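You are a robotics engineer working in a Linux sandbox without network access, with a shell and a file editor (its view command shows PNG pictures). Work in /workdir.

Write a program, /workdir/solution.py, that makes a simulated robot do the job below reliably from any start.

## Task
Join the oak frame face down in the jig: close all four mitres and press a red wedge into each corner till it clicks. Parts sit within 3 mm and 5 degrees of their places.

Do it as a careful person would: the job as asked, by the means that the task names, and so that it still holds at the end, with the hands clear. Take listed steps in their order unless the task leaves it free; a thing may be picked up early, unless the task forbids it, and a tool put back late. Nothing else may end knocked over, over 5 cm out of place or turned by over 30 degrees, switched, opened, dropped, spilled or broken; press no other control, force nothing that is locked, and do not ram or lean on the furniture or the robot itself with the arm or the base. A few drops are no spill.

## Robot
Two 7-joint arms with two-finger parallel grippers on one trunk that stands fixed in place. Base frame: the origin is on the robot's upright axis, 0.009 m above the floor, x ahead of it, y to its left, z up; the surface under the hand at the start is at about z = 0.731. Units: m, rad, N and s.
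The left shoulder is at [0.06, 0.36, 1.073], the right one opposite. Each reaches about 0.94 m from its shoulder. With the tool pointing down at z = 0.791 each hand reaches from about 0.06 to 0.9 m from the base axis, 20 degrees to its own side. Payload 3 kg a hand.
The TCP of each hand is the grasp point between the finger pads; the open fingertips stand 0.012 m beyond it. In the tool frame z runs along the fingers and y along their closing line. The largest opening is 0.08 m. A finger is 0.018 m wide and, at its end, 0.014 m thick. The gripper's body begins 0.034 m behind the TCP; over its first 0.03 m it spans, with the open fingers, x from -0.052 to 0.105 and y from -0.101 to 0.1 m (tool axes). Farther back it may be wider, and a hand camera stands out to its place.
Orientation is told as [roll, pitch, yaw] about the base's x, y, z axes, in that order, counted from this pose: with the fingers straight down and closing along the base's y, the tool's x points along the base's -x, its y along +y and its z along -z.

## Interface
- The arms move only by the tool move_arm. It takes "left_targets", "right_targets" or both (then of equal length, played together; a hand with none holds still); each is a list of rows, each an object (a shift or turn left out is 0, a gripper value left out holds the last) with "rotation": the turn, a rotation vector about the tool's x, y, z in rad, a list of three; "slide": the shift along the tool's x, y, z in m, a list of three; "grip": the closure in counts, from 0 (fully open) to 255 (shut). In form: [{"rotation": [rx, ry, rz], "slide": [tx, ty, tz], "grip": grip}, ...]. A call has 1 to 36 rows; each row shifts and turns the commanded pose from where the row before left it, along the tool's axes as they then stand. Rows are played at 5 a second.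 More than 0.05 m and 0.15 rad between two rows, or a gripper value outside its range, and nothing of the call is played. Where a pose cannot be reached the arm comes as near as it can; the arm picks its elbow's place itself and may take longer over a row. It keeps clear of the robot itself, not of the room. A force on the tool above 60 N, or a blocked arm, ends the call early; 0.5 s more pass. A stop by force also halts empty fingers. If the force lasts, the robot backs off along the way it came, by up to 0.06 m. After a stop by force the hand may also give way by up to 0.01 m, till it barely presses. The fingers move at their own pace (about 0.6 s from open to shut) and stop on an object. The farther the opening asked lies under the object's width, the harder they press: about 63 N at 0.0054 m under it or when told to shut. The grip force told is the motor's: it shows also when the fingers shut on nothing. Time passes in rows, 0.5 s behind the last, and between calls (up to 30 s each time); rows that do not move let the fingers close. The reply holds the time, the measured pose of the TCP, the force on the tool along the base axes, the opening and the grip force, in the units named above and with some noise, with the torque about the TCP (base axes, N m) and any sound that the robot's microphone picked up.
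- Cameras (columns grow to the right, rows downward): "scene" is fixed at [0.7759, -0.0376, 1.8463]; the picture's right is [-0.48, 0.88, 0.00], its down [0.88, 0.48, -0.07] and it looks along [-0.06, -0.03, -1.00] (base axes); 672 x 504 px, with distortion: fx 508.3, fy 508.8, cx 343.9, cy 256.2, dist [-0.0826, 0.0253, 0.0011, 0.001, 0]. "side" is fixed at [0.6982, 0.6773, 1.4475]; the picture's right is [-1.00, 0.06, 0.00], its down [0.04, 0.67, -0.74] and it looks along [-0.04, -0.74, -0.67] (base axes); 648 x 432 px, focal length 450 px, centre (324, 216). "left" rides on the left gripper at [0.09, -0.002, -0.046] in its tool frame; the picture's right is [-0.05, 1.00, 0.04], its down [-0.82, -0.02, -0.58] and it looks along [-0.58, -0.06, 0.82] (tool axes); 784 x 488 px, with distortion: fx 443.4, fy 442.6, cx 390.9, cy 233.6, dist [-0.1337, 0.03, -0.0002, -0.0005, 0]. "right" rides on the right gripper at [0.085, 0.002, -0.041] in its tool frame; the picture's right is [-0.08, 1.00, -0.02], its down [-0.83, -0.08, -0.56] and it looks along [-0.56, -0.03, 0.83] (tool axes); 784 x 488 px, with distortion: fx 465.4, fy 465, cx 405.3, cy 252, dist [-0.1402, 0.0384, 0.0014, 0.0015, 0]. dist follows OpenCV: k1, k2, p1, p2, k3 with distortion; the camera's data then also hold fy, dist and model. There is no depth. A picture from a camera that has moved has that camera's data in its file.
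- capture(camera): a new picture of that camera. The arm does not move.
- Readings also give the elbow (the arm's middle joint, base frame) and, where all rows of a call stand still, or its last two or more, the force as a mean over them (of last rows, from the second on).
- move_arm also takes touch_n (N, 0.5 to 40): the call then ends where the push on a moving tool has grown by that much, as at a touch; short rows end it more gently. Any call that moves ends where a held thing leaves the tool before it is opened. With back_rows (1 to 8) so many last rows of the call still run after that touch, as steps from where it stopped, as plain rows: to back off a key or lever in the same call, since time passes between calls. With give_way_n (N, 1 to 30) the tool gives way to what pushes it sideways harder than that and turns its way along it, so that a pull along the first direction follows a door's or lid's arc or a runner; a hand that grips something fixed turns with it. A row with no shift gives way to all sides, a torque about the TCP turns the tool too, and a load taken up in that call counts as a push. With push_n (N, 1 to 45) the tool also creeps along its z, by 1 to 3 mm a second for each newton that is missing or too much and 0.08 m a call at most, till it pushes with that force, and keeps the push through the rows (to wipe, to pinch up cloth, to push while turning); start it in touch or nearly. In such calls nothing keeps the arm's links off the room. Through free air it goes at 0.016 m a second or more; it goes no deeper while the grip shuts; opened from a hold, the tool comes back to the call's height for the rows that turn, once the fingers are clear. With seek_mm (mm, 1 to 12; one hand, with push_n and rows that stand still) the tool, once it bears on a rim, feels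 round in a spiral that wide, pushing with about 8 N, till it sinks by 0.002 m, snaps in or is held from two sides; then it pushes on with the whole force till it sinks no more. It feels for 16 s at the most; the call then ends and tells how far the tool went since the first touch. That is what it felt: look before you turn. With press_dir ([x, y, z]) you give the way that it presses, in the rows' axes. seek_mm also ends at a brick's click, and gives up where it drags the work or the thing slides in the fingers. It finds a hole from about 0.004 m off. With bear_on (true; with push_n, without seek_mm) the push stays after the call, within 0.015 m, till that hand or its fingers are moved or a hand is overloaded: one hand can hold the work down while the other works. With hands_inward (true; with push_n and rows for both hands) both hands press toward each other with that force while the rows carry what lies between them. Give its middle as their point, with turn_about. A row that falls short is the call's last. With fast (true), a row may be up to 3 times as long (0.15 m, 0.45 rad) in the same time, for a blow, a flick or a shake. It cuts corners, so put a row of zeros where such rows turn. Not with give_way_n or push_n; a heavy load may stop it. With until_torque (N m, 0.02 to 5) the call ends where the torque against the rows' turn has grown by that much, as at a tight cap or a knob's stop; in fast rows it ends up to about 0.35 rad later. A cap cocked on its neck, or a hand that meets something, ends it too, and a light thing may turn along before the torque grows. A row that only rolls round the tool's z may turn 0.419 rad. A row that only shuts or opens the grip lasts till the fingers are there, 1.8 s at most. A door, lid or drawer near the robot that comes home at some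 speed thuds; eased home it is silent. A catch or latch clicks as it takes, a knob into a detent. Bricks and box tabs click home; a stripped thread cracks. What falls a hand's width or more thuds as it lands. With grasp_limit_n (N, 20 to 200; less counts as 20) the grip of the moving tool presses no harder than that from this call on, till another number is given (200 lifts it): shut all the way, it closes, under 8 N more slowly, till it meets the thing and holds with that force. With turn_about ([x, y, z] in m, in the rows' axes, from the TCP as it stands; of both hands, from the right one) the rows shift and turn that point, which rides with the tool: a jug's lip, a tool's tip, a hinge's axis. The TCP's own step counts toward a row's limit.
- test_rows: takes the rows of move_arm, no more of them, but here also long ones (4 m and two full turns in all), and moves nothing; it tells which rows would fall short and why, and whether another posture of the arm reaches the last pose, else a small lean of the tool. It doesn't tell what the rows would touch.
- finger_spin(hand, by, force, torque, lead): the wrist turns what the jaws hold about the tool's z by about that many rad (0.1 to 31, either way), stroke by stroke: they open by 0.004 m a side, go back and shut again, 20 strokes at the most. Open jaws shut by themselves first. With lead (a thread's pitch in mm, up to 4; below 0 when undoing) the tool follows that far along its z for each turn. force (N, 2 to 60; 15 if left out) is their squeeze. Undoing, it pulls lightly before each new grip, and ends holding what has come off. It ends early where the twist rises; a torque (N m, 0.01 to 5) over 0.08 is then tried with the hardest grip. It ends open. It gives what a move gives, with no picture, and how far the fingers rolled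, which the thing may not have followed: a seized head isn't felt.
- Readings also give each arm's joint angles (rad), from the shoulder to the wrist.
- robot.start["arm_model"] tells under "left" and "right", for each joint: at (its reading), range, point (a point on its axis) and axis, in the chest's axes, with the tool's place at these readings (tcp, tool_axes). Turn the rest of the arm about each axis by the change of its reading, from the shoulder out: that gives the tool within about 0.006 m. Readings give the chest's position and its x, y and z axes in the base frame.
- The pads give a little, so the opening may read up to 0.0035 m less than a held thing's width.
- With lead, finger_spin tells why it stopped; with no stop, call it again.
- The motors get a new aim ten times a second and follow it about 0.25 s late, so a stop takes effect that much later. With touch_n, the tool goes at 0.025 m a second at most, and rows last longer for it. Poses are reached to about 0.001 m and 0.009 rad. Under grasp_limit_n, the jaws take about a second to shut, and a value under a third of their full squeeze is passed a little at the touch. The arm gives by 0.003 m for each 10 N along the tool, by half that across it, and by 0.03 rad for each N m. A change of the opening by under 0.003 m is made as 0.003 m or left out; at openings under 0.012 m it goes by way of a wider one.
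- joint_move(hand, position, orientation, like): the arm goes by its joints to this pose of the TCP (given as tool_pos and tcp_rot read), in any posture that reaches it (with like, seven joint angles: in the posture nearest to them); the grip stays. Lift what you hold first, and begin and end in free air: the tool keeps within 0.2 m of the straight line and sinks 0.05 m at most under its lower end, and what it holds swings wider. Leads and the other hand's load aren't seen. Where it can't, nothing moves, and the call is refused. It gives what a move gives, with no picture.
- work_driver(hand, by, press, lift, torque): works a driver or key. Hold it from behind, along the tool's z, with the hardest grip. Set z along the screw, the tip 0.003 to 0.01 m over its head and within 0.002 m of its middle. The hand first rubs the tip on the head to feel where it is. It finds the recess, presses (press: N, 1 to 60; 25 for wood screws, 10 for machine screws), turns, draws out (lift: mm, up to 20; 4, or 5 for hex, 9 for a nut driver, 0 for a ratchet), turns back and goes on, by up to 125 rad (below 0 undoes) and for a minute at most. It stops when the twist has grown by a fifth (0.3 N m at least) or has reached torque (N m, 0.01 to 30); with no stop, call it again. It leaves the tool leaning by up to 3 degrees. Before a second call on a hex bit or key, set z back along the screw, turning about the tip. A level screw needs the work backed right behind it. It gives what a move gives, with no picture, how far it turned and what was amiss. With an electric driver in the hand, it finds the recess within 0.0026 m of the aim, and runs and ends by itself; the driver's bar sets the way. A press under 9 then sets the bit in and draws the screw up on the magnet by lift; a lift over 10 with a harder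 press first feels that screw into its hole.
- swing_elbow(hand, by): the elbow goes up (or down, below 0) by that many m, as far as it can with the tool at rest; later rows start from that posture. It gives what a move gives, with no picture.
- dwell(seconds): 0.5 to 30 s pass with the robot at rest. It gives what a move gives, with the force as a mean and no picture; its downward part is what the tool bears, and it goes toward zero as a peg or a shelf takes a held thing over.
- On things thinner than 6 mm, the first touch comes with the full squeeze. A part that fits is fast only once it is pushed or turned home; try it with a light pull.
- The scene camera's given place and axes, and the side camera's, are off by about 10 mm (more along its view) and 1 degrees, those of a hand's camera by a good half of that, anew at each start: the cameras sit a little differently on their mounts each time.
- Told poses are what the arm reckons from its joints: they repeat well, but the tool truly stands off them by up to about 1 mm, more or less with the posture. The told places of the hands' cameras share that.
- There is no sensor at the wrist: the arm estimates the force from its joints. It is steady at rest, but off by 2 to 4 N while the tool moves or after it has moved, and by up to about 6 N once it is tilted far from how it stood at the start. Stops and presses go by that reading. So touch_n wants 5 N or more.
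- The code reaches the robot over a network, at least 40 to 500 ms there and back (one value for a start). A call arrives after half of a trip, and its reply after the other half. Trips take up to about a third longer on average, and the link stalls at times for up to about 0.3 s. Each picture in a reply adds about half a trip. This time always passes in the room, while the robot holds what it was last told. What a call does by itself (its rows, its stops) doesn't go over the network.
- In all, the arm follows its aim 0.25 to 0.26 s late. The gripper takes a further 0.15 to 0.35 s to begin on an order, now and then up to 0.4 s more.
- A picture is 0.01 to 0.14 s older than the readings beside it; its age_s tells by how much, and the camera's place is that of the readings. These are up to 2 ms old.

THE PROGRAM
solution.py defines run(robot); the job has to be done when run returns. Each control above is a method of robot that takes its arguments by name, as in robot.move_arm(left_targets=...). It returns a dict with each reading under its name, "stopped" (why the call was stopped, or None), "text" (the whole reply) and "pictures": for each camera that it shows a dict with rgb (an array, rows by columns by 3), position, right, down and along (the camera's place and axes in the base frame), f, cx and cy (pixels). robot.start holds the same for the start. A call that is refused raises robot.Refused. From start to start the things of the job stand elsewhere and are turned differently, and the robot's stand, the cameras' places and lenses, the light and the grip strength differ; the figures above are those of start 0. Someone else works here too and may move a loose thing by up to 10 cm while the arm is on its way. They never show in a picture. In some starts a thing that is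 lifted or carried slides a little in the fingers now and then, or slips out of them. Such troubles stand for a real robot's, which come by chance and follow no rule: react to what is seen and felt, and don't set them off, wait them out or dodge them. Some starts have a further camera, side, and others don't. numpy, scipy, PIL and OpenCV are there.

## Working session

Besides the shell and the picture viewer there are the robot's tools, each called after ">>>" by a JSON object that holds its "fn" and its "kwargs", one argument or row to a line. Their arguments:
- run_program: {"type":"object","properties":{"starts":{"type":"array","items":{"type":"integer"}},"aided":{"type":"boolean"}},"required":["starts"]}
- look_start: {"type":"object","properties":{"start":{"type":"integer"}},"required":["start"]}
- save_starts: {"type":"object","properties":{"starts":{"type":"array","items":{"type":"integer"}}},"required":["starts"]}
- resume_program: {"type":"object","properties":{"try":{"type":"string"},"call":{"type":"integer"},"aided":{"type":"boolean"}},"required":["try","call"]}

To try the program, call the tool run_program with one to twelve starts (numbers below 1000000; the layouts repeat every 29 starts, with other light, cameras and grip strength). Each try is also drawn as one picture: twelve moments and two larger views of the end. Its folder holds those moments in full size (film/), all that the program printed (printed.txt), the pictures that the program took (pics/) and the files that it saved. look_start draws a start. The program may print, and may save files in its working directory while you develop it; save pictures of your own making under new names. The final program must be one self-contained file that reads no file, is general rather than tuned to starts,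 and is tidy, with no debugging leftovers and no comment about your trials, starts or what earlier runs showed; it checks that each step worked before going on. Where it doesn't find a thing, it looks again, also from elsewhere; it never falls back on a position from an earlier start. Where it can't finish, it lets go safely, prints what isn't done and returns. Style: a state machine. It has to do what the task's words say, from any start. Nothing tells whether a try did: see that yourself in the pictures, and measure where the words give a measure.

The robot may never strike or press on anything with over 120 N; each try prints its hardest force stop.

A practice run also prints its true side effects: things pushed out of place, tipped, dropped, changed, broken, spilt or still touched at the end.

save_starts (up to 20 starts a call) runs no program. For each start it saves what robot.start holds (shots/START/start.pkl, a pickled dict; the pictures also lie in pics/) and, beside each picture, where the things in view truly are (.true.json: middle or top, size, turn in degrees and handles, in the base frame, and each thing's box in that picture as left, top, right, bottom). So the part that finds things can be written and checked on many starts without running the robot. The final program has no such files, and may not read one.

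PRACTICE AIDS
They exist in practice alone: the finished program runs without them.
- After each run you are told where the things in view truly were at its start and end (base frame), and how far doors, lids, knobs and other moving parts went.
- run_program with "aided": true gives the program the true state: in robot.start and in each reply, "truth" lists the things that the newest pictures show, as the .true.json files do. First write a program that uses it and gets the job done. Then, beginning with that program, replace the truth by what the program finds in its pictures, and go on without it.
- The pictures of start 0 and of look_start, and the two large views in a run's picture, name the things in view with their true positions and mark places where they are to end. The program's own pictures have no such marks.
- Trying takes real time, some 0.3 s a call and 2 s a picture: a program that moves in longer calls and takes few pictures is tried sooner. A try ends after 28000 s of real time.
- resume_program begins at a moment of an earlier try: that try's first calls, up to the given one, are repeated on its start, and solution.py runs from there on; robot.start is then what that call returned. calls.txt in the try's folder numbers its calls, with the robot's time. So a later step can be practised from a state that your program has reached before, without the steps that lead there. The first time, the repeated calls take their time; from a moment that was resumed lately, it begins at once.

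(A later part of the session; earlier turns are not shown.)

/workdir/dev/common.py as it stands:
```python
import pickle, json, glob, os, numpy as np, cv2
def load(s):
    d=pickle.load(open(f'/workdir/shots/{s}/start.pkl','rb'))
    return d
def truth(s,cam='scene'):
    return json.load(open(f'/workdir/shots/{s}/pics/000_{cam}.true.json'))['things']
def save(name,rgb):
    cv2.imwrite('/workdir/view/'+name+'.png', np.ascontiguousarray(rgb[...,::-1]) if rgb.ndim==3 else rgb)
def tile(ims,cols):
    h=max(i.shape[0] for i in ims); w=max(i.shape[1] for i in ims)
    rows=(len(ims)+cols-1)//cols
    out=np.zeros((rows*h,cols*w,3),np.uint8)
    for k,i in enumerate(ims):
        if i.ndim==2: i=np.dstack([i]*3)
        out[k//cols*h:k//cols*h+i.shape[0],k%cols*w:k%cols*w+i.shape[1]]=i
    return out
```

>>> {"fn": "run_program", "kwargs": {
  "starts": [0],
  "aided": true
}}

```text
start 0: the program ran to its end; ended at 75 s after 58 calls; force stops 0; side effects: none; picture: runs/003_start0/film.png
truly, at the start (base frame, m): frame jig middle [0.735, -0.061, 0.744], turned 152.0 degrees; long oak side middle [0.793, -0.421, 0.751], turned -169.0 degrees; short oak side middle [0.705, 0.183, 0.751], turned 0.0 degrees; long oak side middle [0.845, -0.284, 0.751], turned -21.0 degrees; short oak side middle [0.923, -0.418, 0.751], turned -89.0 degrees; red corner wedge middle [0.794, 0.203, 0.746], turned 85.0 degrees; red corner wedge middle [0.77, 0.314, 0.746], turned 126.0 degrees; red corner wedge middle [0.743, 0.107, 0.746], turned 45.0 degrees; red corner wedge middle [0.795, 0.29, 0.746], turned 104.0 degrees; long side board middle [0.824, -0.349, 0.736], turned 81.0 degrees; short side board middle [0.747, 0.21, 0.736], turned 81.0 degrees
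truly, at the end (base frame, m): frame jig middle [0.735, -0.061, 0.744], turned 152.0 degrees; long oak side middle [0.793, -0.421, 0.751], turned -169.0 degrees; short oak side middle [0.705, 0.183, 0.751], turned 0.0 degrees; long oak side middle [0.845, -0.284, 0.751], turned -21.0 degrees; short oak side middle [0.923, -0.418, 0.751], turned -89.0 degrees; red corner wedge middle [0.794, 0.203, 0.746], turned 85.0 degrees; red corner wedge middle [0.77, 0.314, 0.746], turned 126.0 degrees; red corner wedge middle [0.743, 0.107, 0.746], turned 45.0 degrees; red corner wedge middle [0.795, 0.29, 0.746], turned 104.0 degrees; short side board middle [0.747, 0.21, 0.736], turned 81.0 degrees
4.014, -3.316]}
left t 51.5 pos [0.6517 0.1742 0.8351] err [-39.9  -0.4 -33.4] [-0.003 -0.358  0.003] F [-2.0, -0.9, -0.3] gap 0.08 0.0 None [] {"left joints allow a turn about the tool's z of": [5.585, -1.745]}
left t 53.5 pos [0.7573 0.3111 0.8262] err [-30.7  -0.4   3.4] [-0.002 -0.354 -0.009] F [-2.8, -1.8, 0.5] gap 0.08 0.0 None [] {"left joints allow a turn about the tool's z of": [4.363, -2.618]}
left t 55.7 pos [0.8099 0.3096 0.8085] err [-21.2  -0.6  20.8] [ 0.001 -0.361 -0.006] F [-1.5, 0.3, -0.6] gap 0.08 0.0 None [] {"left joints allow a turn about the tool's z of": [3.84, -2.094]}
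left t 59.0 pos [0.7647 0.2963 0.8292] err [-31.8  -0.7   6.4] [-0.    -0.362 -0.004] F [-2.3, -1.6, 1.0] gap 0.08 0.1 None [] {"left joints allow a turn about the tool's z of": [2.793, -4.189]}
left t 61.1 pos [0.7644 0.306  0.8298] err [-30.9   0.2   7. ] [ 0.002 -0.356  0.   ] F [-2.1, -0.2, -0.2] gap 0.08 0.0 None [] {"left joints allow a turn about the tool's z of": [3.665, -3.491]}
left t 64.5 pos [0.7491 0.3101 0.824 ] err [-29.8  -0.    1.2] [-0.004 -0.358  0.   ] F [-1.3, -0.5, -0.3] gap 0.08 0.0 None [] {"left joints allow a turn about the tool's z of": [5.236, -1.92]}
left t 66.8 pos [0.4418 0.3002 0.8449] err [ -58.2    0.2 -105.1] [-0.007 -0.363 -0.003] F [-1.4, -0.3, 0.1] gap 0.08 0.1 None [] {"left joints allow a turn about the tool's z of": [5.061, -3.142]}
left t 68.2 pos [0.4427 0.3008 0.845 ] err [ -57.3    0.8 -105. ] [-0.005 -0.36  -0.001] F [-1.1, -0.5, 0.1] gap 0.08 0.1 None [] {'left_mean force': [-1.3, -0.47, 0.03], 'right_mean force': [3.08, 0.7, -0.05], "left joints allow a turn about the tool's z of": [5.061, -3.142]}
left t 70.3 pos [0.4428 0.3006 0.8449] err [ -57.2    0.6 -105.1] [ 0.    -0.356  0.   ] F [-1.4, -0.3, 0.2] gap 0.04 0.2 None [] {'left_mean force': [-1.27, -0.18, 0.1], 'right_mean force': [3.04, 0.54, 0.01], "left joints allow a turn about the tool's z of": [5.061, -3.142]}
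left t 72.4 pos [0.4428 0.3006 0.8449] err [ -57.2    0.6 -105.1] [ 0.    -0.356  0.   ] F [-1.2, -0.3, 0.0] gap 0.0169 0.1 None [] {'left_mean force': [-1.27, -0.26, 0.17], 'right_mean force': [3.05, 0.48, 0.0], "left joints allow a turn about the tool's z of": [5.061, -3.142]}
left t 74.3 pos [0.4428 0.3006 0.8449] err [ -57.2    0.6 -105.1] [ 0.    -0.356  0.   ] F [-1.3, -0.1, 0.0] gap 0.0 48.0 None [] {'left_mean force': [-1.26, -0.28, 0.14], 'right_mean force': [3.05, 0.48, 0.01], "left joints allow a turn about the tool's z of": [5.061, -3.142]}
```

```bash
cd /workdir; ls runs/003_start0 runs/003_start0/pics; cut -c1-400 runs/003_start0/printed.txt; cat runs/003_start0/calls.txt | head -20
```

```text
runs/003_start0:
calls.txt
film
film.png
log.pkl
pics
printed.txt
solution.py

runs/003_start0/pics:
000_left.json
000_left.png
000_right.json
000_right.png
000_scene.json
000_scene.png
000_side.json
000_side.png
002_right.json
002_right.png
004_right.json
004_right.png
007_right.json
007_right.png
009_right.json
009_right.png
012_right.json
012_right.png
014_right.json
014_right.png
017_right.json
017_right.png
019_right.json
019_right.png
023_left.json
023_left.png
025_left.json
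025_left.png
028_left.json
028_left.png
030_left.json
030_left.png
033_left.json
033_left.png
035_left.json
035_left.png
038_left.json
038_left.png
040_left.json
040_left.png
042_left.json
042_left.png
045_left.json
045_left.png
047_left.json
047_left.png
049_left.json
049_left.png
052_left.json
052_left.png
054_left.json
054_left.png
057_left.json
057_left.png
060_left.json
060_left.png
063_left.json
063_left.png
065_left.json
065_left.png
067_left.json
067_left.png
068_scene.json
068_scene.png
069_side.json
069_side.png
[{'name': 'frame jig', 'centre': [0.735, -0.061, 0.744], 'size': [0.246, 0.198, 0.025], 'yaw': 152.0, 'tilt': 0, 'foot_top_z': [0.731, 0.756]}, {'name': 'long oak side', 'centre': [0.793, -0.421, 0.751], 'size': [0.208, 0.034, 0.021], 'yaw': -169.0, 'tilt': 0, 'foot_top_z': [0.741, 0.761]}, {'name': 'short oak side', 'centre': [0.705, 0.183, 0.751], 'size': [0.161, 0.034, 0.021], 'yaw': 0.0, 'tilt
right t 1.4 pos [ 0.6417 -0.0552  0.969 ] err [ 0.   0.  -0.7] [-0.002  0.     0.   ] F [1.4, -0.3, -0.3] gap 0.08 0.0 None [] {"right joints allow a turn about the tool's z of": [1.745, -4.538]}
right t 3.2 pos [ 0.7229 -0.0562  0.9663] err [-62.3  -0.5   3.3] [-0.002 -0.26   0.001] F [1.4, 1.7, -0.8] gap 0.08 0.0 None [] {'right hand out of reach, approached as far as the arm can': 'row 3 (row 3: the arm is stretched; short by 0.005 m and 0.017 rad)', "right joints allow a turn about the tool's z of": [1.745, -4.189]}
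right t 5.5 pos [ 0.6576 -0.069   0.9537] err [-62.    0.3 -14.4] [ 0.001 -0.263  0.004] F [2.0, -0.5, 0.8] gap 0.08 0.1 None [] {"right joints allow a turn about the tool's z of": [2.269, -3.84]}
right t 8.7 pos [ 0.6652 -0.0455  0.9556] err [-61.9  -0.2 -12.5] [-0.002 -0.259 -0.004] F [0.7, 0.3, -0.4] gap 0.08 0.0 None [] {"right joints allow a turn about the tool's z of": [1.047, -5.411]}
right t 13.0 pos [ 0.671  -0.1434  0.9421] err [-58.7  -0.2 -11. ] [-0.005 -0.26   0.004] F [0.1, -0.7, -0.2] gap 0.08 0.0 None [] {"right joints allow a turn about the tool's z of": [3.84, -2.967]}
t: 13.0
left_tool_pos: [0.503, 0.2165, 1.0156]
left_tcp_rot: [-0.001, 0.0, 0.002]
left_contact_force: [-1.1, -0.1, 0.4]
left_ft_torque: [-0.03, -0.28, 0.05]
left_finger_gap: 0.08
left_finger_force: 0.0
left_joint angles: [0.204, -0.175, 0.108, 2.421, 0.026, 0.895, 0.297]
left_elbow: [0.083, 0.346, 1.398]
right_tool_pos: [0.671, -0.1434, 0.9421]
right_tcp_rot: [-0.26, 0.005, 1.573]
right_contact_force: [0.1, -0.7, -0.2]
right_ft_torque: [0.2, 0.22, 0.07]
right_finger_gap: 0.08
right_finger_force: 0.0
right_joint angles: [0.073, 0.372, 0.284, 2.007, -0.363, 0.559, -0.958]
right_elbow: [0.246, -0.3232, 1.339]
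right joints allow a turn about the tool's z of: [3.84, -2.967]
chest position: [-0.0001, 0.0002, 1.0731]
chest axes: [[1.0, 0.0, 0.0001], [0.0, 1.0, -0.0001], [-0.0001, 0.0001, 1.0]]
taken
dict_keys(['stopped', 'text', 'taken', 'truth', 'pictures', 'tag', 'cam'])
right t 16.4 pos [ 0.5524 -0.0777  0.8248] err [-32.4  -0.1 -45.2] [ 0.001 -0.26  -0.005] F [2.0, 0.4, -0.5] gap 0.08 0.1 None [] {"right joints allow a turn about the tool's z of": [2.269, -5.061]}
right t 18.3 pos [ 0.6359 -0.0788  0.809 ] err [-24.4  -0.5 -24.1] [ 0.003 -0.258 -0.001] F [0.5, 0.2, -2.3] gap 0.08 0.2 None [] {"right joints allow a turn about the tool's z of": [1.92, -4.538]}
right t 21.6 pos [ 0.5739 -0.1066  0.8305] err [-33.    0.1 -39.5] [ 0.001 -0.261  0.003] F [2.3, -0.3, 0.0] gap 0.08 0.1 None [] {"right joints allow a turn about the tool's z of": [3.84, -3.491]}
right t 25.0 pos [ 0.3882 -0.4     0.9149] err [-61.8   0.  -85.1] [-0.005 -0.258 -0.005] F [-0.8, -0.6, 0.8] gap 0.08 0.0 None [] {"right joints allow a turn about the tool's z of": [1.571, -1.222]}
left t 27.1 pos [ 0.651  -0.0404  0.9433] err [-0.7  0.   0.2] [0.002 0.001 0.002] F [-0.9, 0.0, 1.4] gap 0.08 0.0 None [] {"left joints allow a turn about the tool's z of": [4.712, -1.571]}
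left t 29.4 pos [ 0.7018 -0.0401  0.9471] err [-76.8   0.3  -8.3] [-0.002 -0.357 -0.001] F [-0.5, -0.9, 0.1] gap 0.08 0.1 None [] {'left hand out of reach, approached as far as the arm can': 'row 3 (row 3: the arm is stretched; short by 0.026 m and 0.122 rad)', "left joints allow a turn about the tool's z of": [4.189, -1.571]}
left t 32.0 pos [ 0.6327 -0.0619  0.926 ] err [-73.1  -0.3 -32.8] [-0.001 -0.358  0.   ] F [0.0, -0.8, 1.1] gap 0.08 0.1 None [] {"left joints allow a turn about the tool's z of": [5.585, -1.222]}
left t 35.3 pos [ 0.6594 -0.0324  0.9353] err [-75.9  -0.6 -23.5] [-0.003 -0.358 -0.003] F [-2.4, 0.4, -0.2] gap 0.08 0.0 None [] {"left joints allow a turn about the tool's z of": [4.014, -2.094]}
left t 37.4 pos [0.6836 0.0221 0.9285] err [-71.9  -0.3 -14.6] [ 0.005 -0.358 -0.005] F [-1.7, -0.9, -0.2] gap 0.08 0.1 None [] {"left joints allow a turn about the tool's z of": [3.316, -3.665]}
left t 40.7 pos [0.6361 0.1983 0.8472] err [-46.6  -0.4 -37.6] [-0.001 -0.361  0.004] F [-1.9, -1.7, -1.2] gap 0.08 0.1 None [] {"left joints allow a turn about the tool's z of": [4.887, -2.618]}
left t 44.0 pos [0.6933 0.1368 0.8449] err [-41.2  -1.1 -17.7] [ 0.003 -0.359 -0.001] F [-3.4, -0.6, 0.3] gap 0.08 0.1 None [] {"left joints allow a turn about the tool's z of": [3.316, -3.491]}
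left t 46.1 pos [0.6911 0.2091 0.8506] err [-43.4   0.3 -17.9] [-0.002 -0.361 -0.001] F [-1.7, -0.5, -0.2] gap 0.08 0.0 None [] {"left joints allow a turn about the tool's z of": [3.142, -4.189]}
left t 48.2 pos [0.6705 0.2112 0.8429] err [-41.9  -0.4 -25.6] [-0.005 -0.358 -0.001] F [-1.7, -0.1, -0.8] gap 0.08 0.1 None [] {"left joints allow a turn about the tool's z of": [4.014, -3.316]}
left t 51.5 pos [0.6517 0.1742 0.8351] err [-39.9  -0.4 -33.4] [-0.003 -0.358  0.003] F [-2.0, -0.9, -0.3] gap 0.08 0.0 None [] {"left joints allow a turn about the tool's z of": [5.585, -1.745]}
left t 53.5 pos [0.7573 0.3111 0.8262] err [-30.7  -0.4   3.4] [-0.002 -0.354 -0.009] F [-2.8, -1.8, 0.5] gap 0.08 0.0 None [] {"left joints allow a turn about the tool's z of": [4.363, -2.618]}
left t 55.7 pos [0.8099 0.3096 0.8085] err [-21.2  -0.6  20.8] [ 0.001 -0.361 -0.006] F [-1.5, 0.3, -0.6] gap 0.08 0.0 None [] {"left joints allow a turn about the tool's z of": [3.84, -2.094]}
left t 59.0 pos [0.7647 0.2963 0.8292] err [-31.8  -0.7   6.4] [-0.    -0.362 -0.004] F [-2.3, -1.6, 1.0] gap 0.08 0.1 None [] {"left joints allow a turn about the tool's z of": [2.793, -4.189]}
left t 61.1 pos [0.7644 0.306  0.8298] err [-30.9   0.2   7. ] [ 0.002 -0.356  0.   ] F [-2.1, -0.2, -0.2] gap 0.08 0.0 None [] {"left joints allow a turn about the tool's z of": [3.665, -3.491]}
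left t 64.5 pos [0.7491 0.3101 0.824 ] err [-29.8  -0.    1.2] [-0.004 -0.358  0.   ] F [-1.3, -0.5, -0.3] gap 0.08 0.0 None [] {"left joints allow a turn about the tool's z of": [5.236, -1.92]}
left t 66.8 pos [0.4418 0.3002 0.8449] err [ -58.2    0.2 -105.1] [-0.007 -0.363 -0.003] F [-1.4, -0.3, 0.1] gap 0.08 0.1 None [] {"left joints allow a turn about the tool's z of": [5.061, -3.142]}
left t 68.2 pos [0.4427 0.3008 0.845 ] err [ -57.3    0.8 -105. ] [-0.005 -0.36  -0.001] F [-1.1, -0.5, 0.1] gap 0.08 0.1 None [] {'left_mean force': [-1.3, -0.47, 0.03], 'right_mean force': [3.08, 0.7, -0.05], "left joints allow a turn about the tool's z of": [5.061, -3.142]}
left t 70.3 pos [0.4428 0.3006 0.8449] err [ -57.2    0.6 -105.1] [ 0.    -0.356  0.   ] F [-1.4, -0.3, 0.2] gap 0.04 0.2 None [] {'left_mean force': [-1.27, -0.18, 0.1], 'right_mean force': [3.04, 0.54, 0.01], "left joints allow a turn about the tool's z of": [5.061, -3.142]}
left t 72.4 pos [0.4428 0.3006 0.8449] err [ -57.2    0.6 -105.1] [ 0.    -0.356  0.   ] F [-1.2, -0.3, 0.0] gap 0.0169 0.1 None [] {'left_mean force': [-1.27, -0.26, 0.17], 'right_mean force': [3.05, 0.48, 0.0], "left joints allow a turn about the tool's z of": [5.061, -3.142]}
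left t 74.3 pos [0.4428 0.3006 0.8449] err [ -57.2    0.6 -105.1] [ 0.    -0.356  0.   ] F [-1.3, -0.1, 0.0] gap 0.0 48.0 None [] {'left_mean force': [-1.26, -0.28, 0.14], 'right_mean force': [3.05, 0.48, 0.01], "left joints allow a turn about the tool's z of": [5.061, -3.142]}
1 1.4 s move_arm
2 1.6 s capture
3 3.2 s move_arm
4 3.4 s capture
5 5.5 s move_arm
6 5.6 s capture
7 8.7 s move_arm
8 8.9 s capture
9 13.0 s move_arm
10 13.1 s capture
11 16.4 s move_arm
12 16.5 s capture
13 18.3 s move_arm
14 18.5 s capture
15 21.6 s move_arm
16 21.8 s capture
17 25.0 s move_arm
18 27.1 s move_arm
19 27.4 s capture
20 29.4 s move_arm
```

View /workdir/runs/003_start0/film.png

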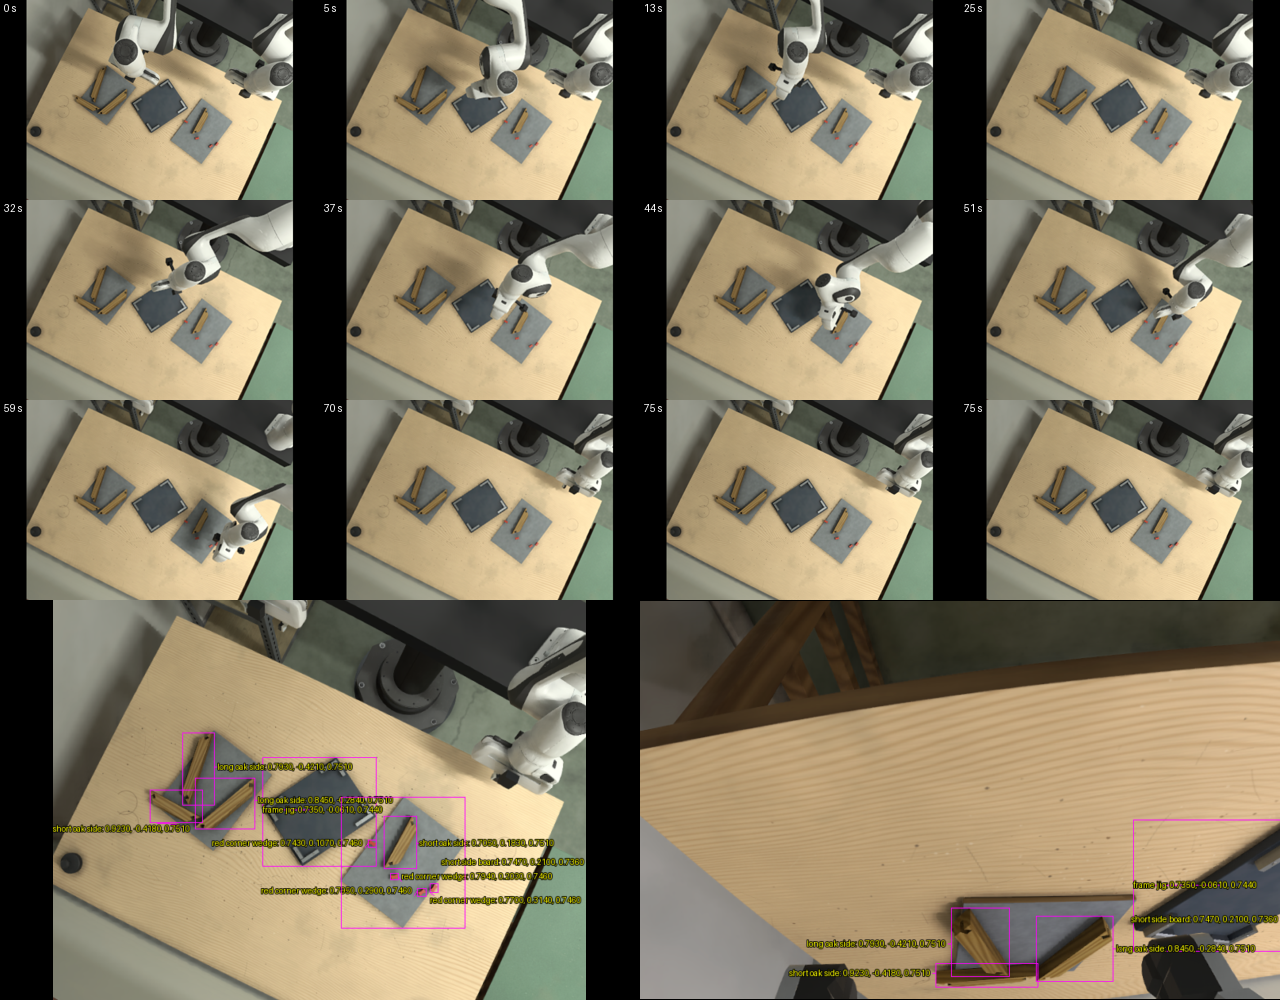

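```bash
cd /workdir/dev && python3 -c "
from common import *
L=pickle.load(open('../runs/003_start0/log.pkl','rb'))
im=[d['pictures'][d['cam']]['rgb'] for d in L]
save('a',tile(im[:8],2)); save('b',tile(im[13:18]+im[8:9],2)); save('c',tile(im[18:23]+im[23:24]+im[25:27],2))
"
```

```text
(no output)
```

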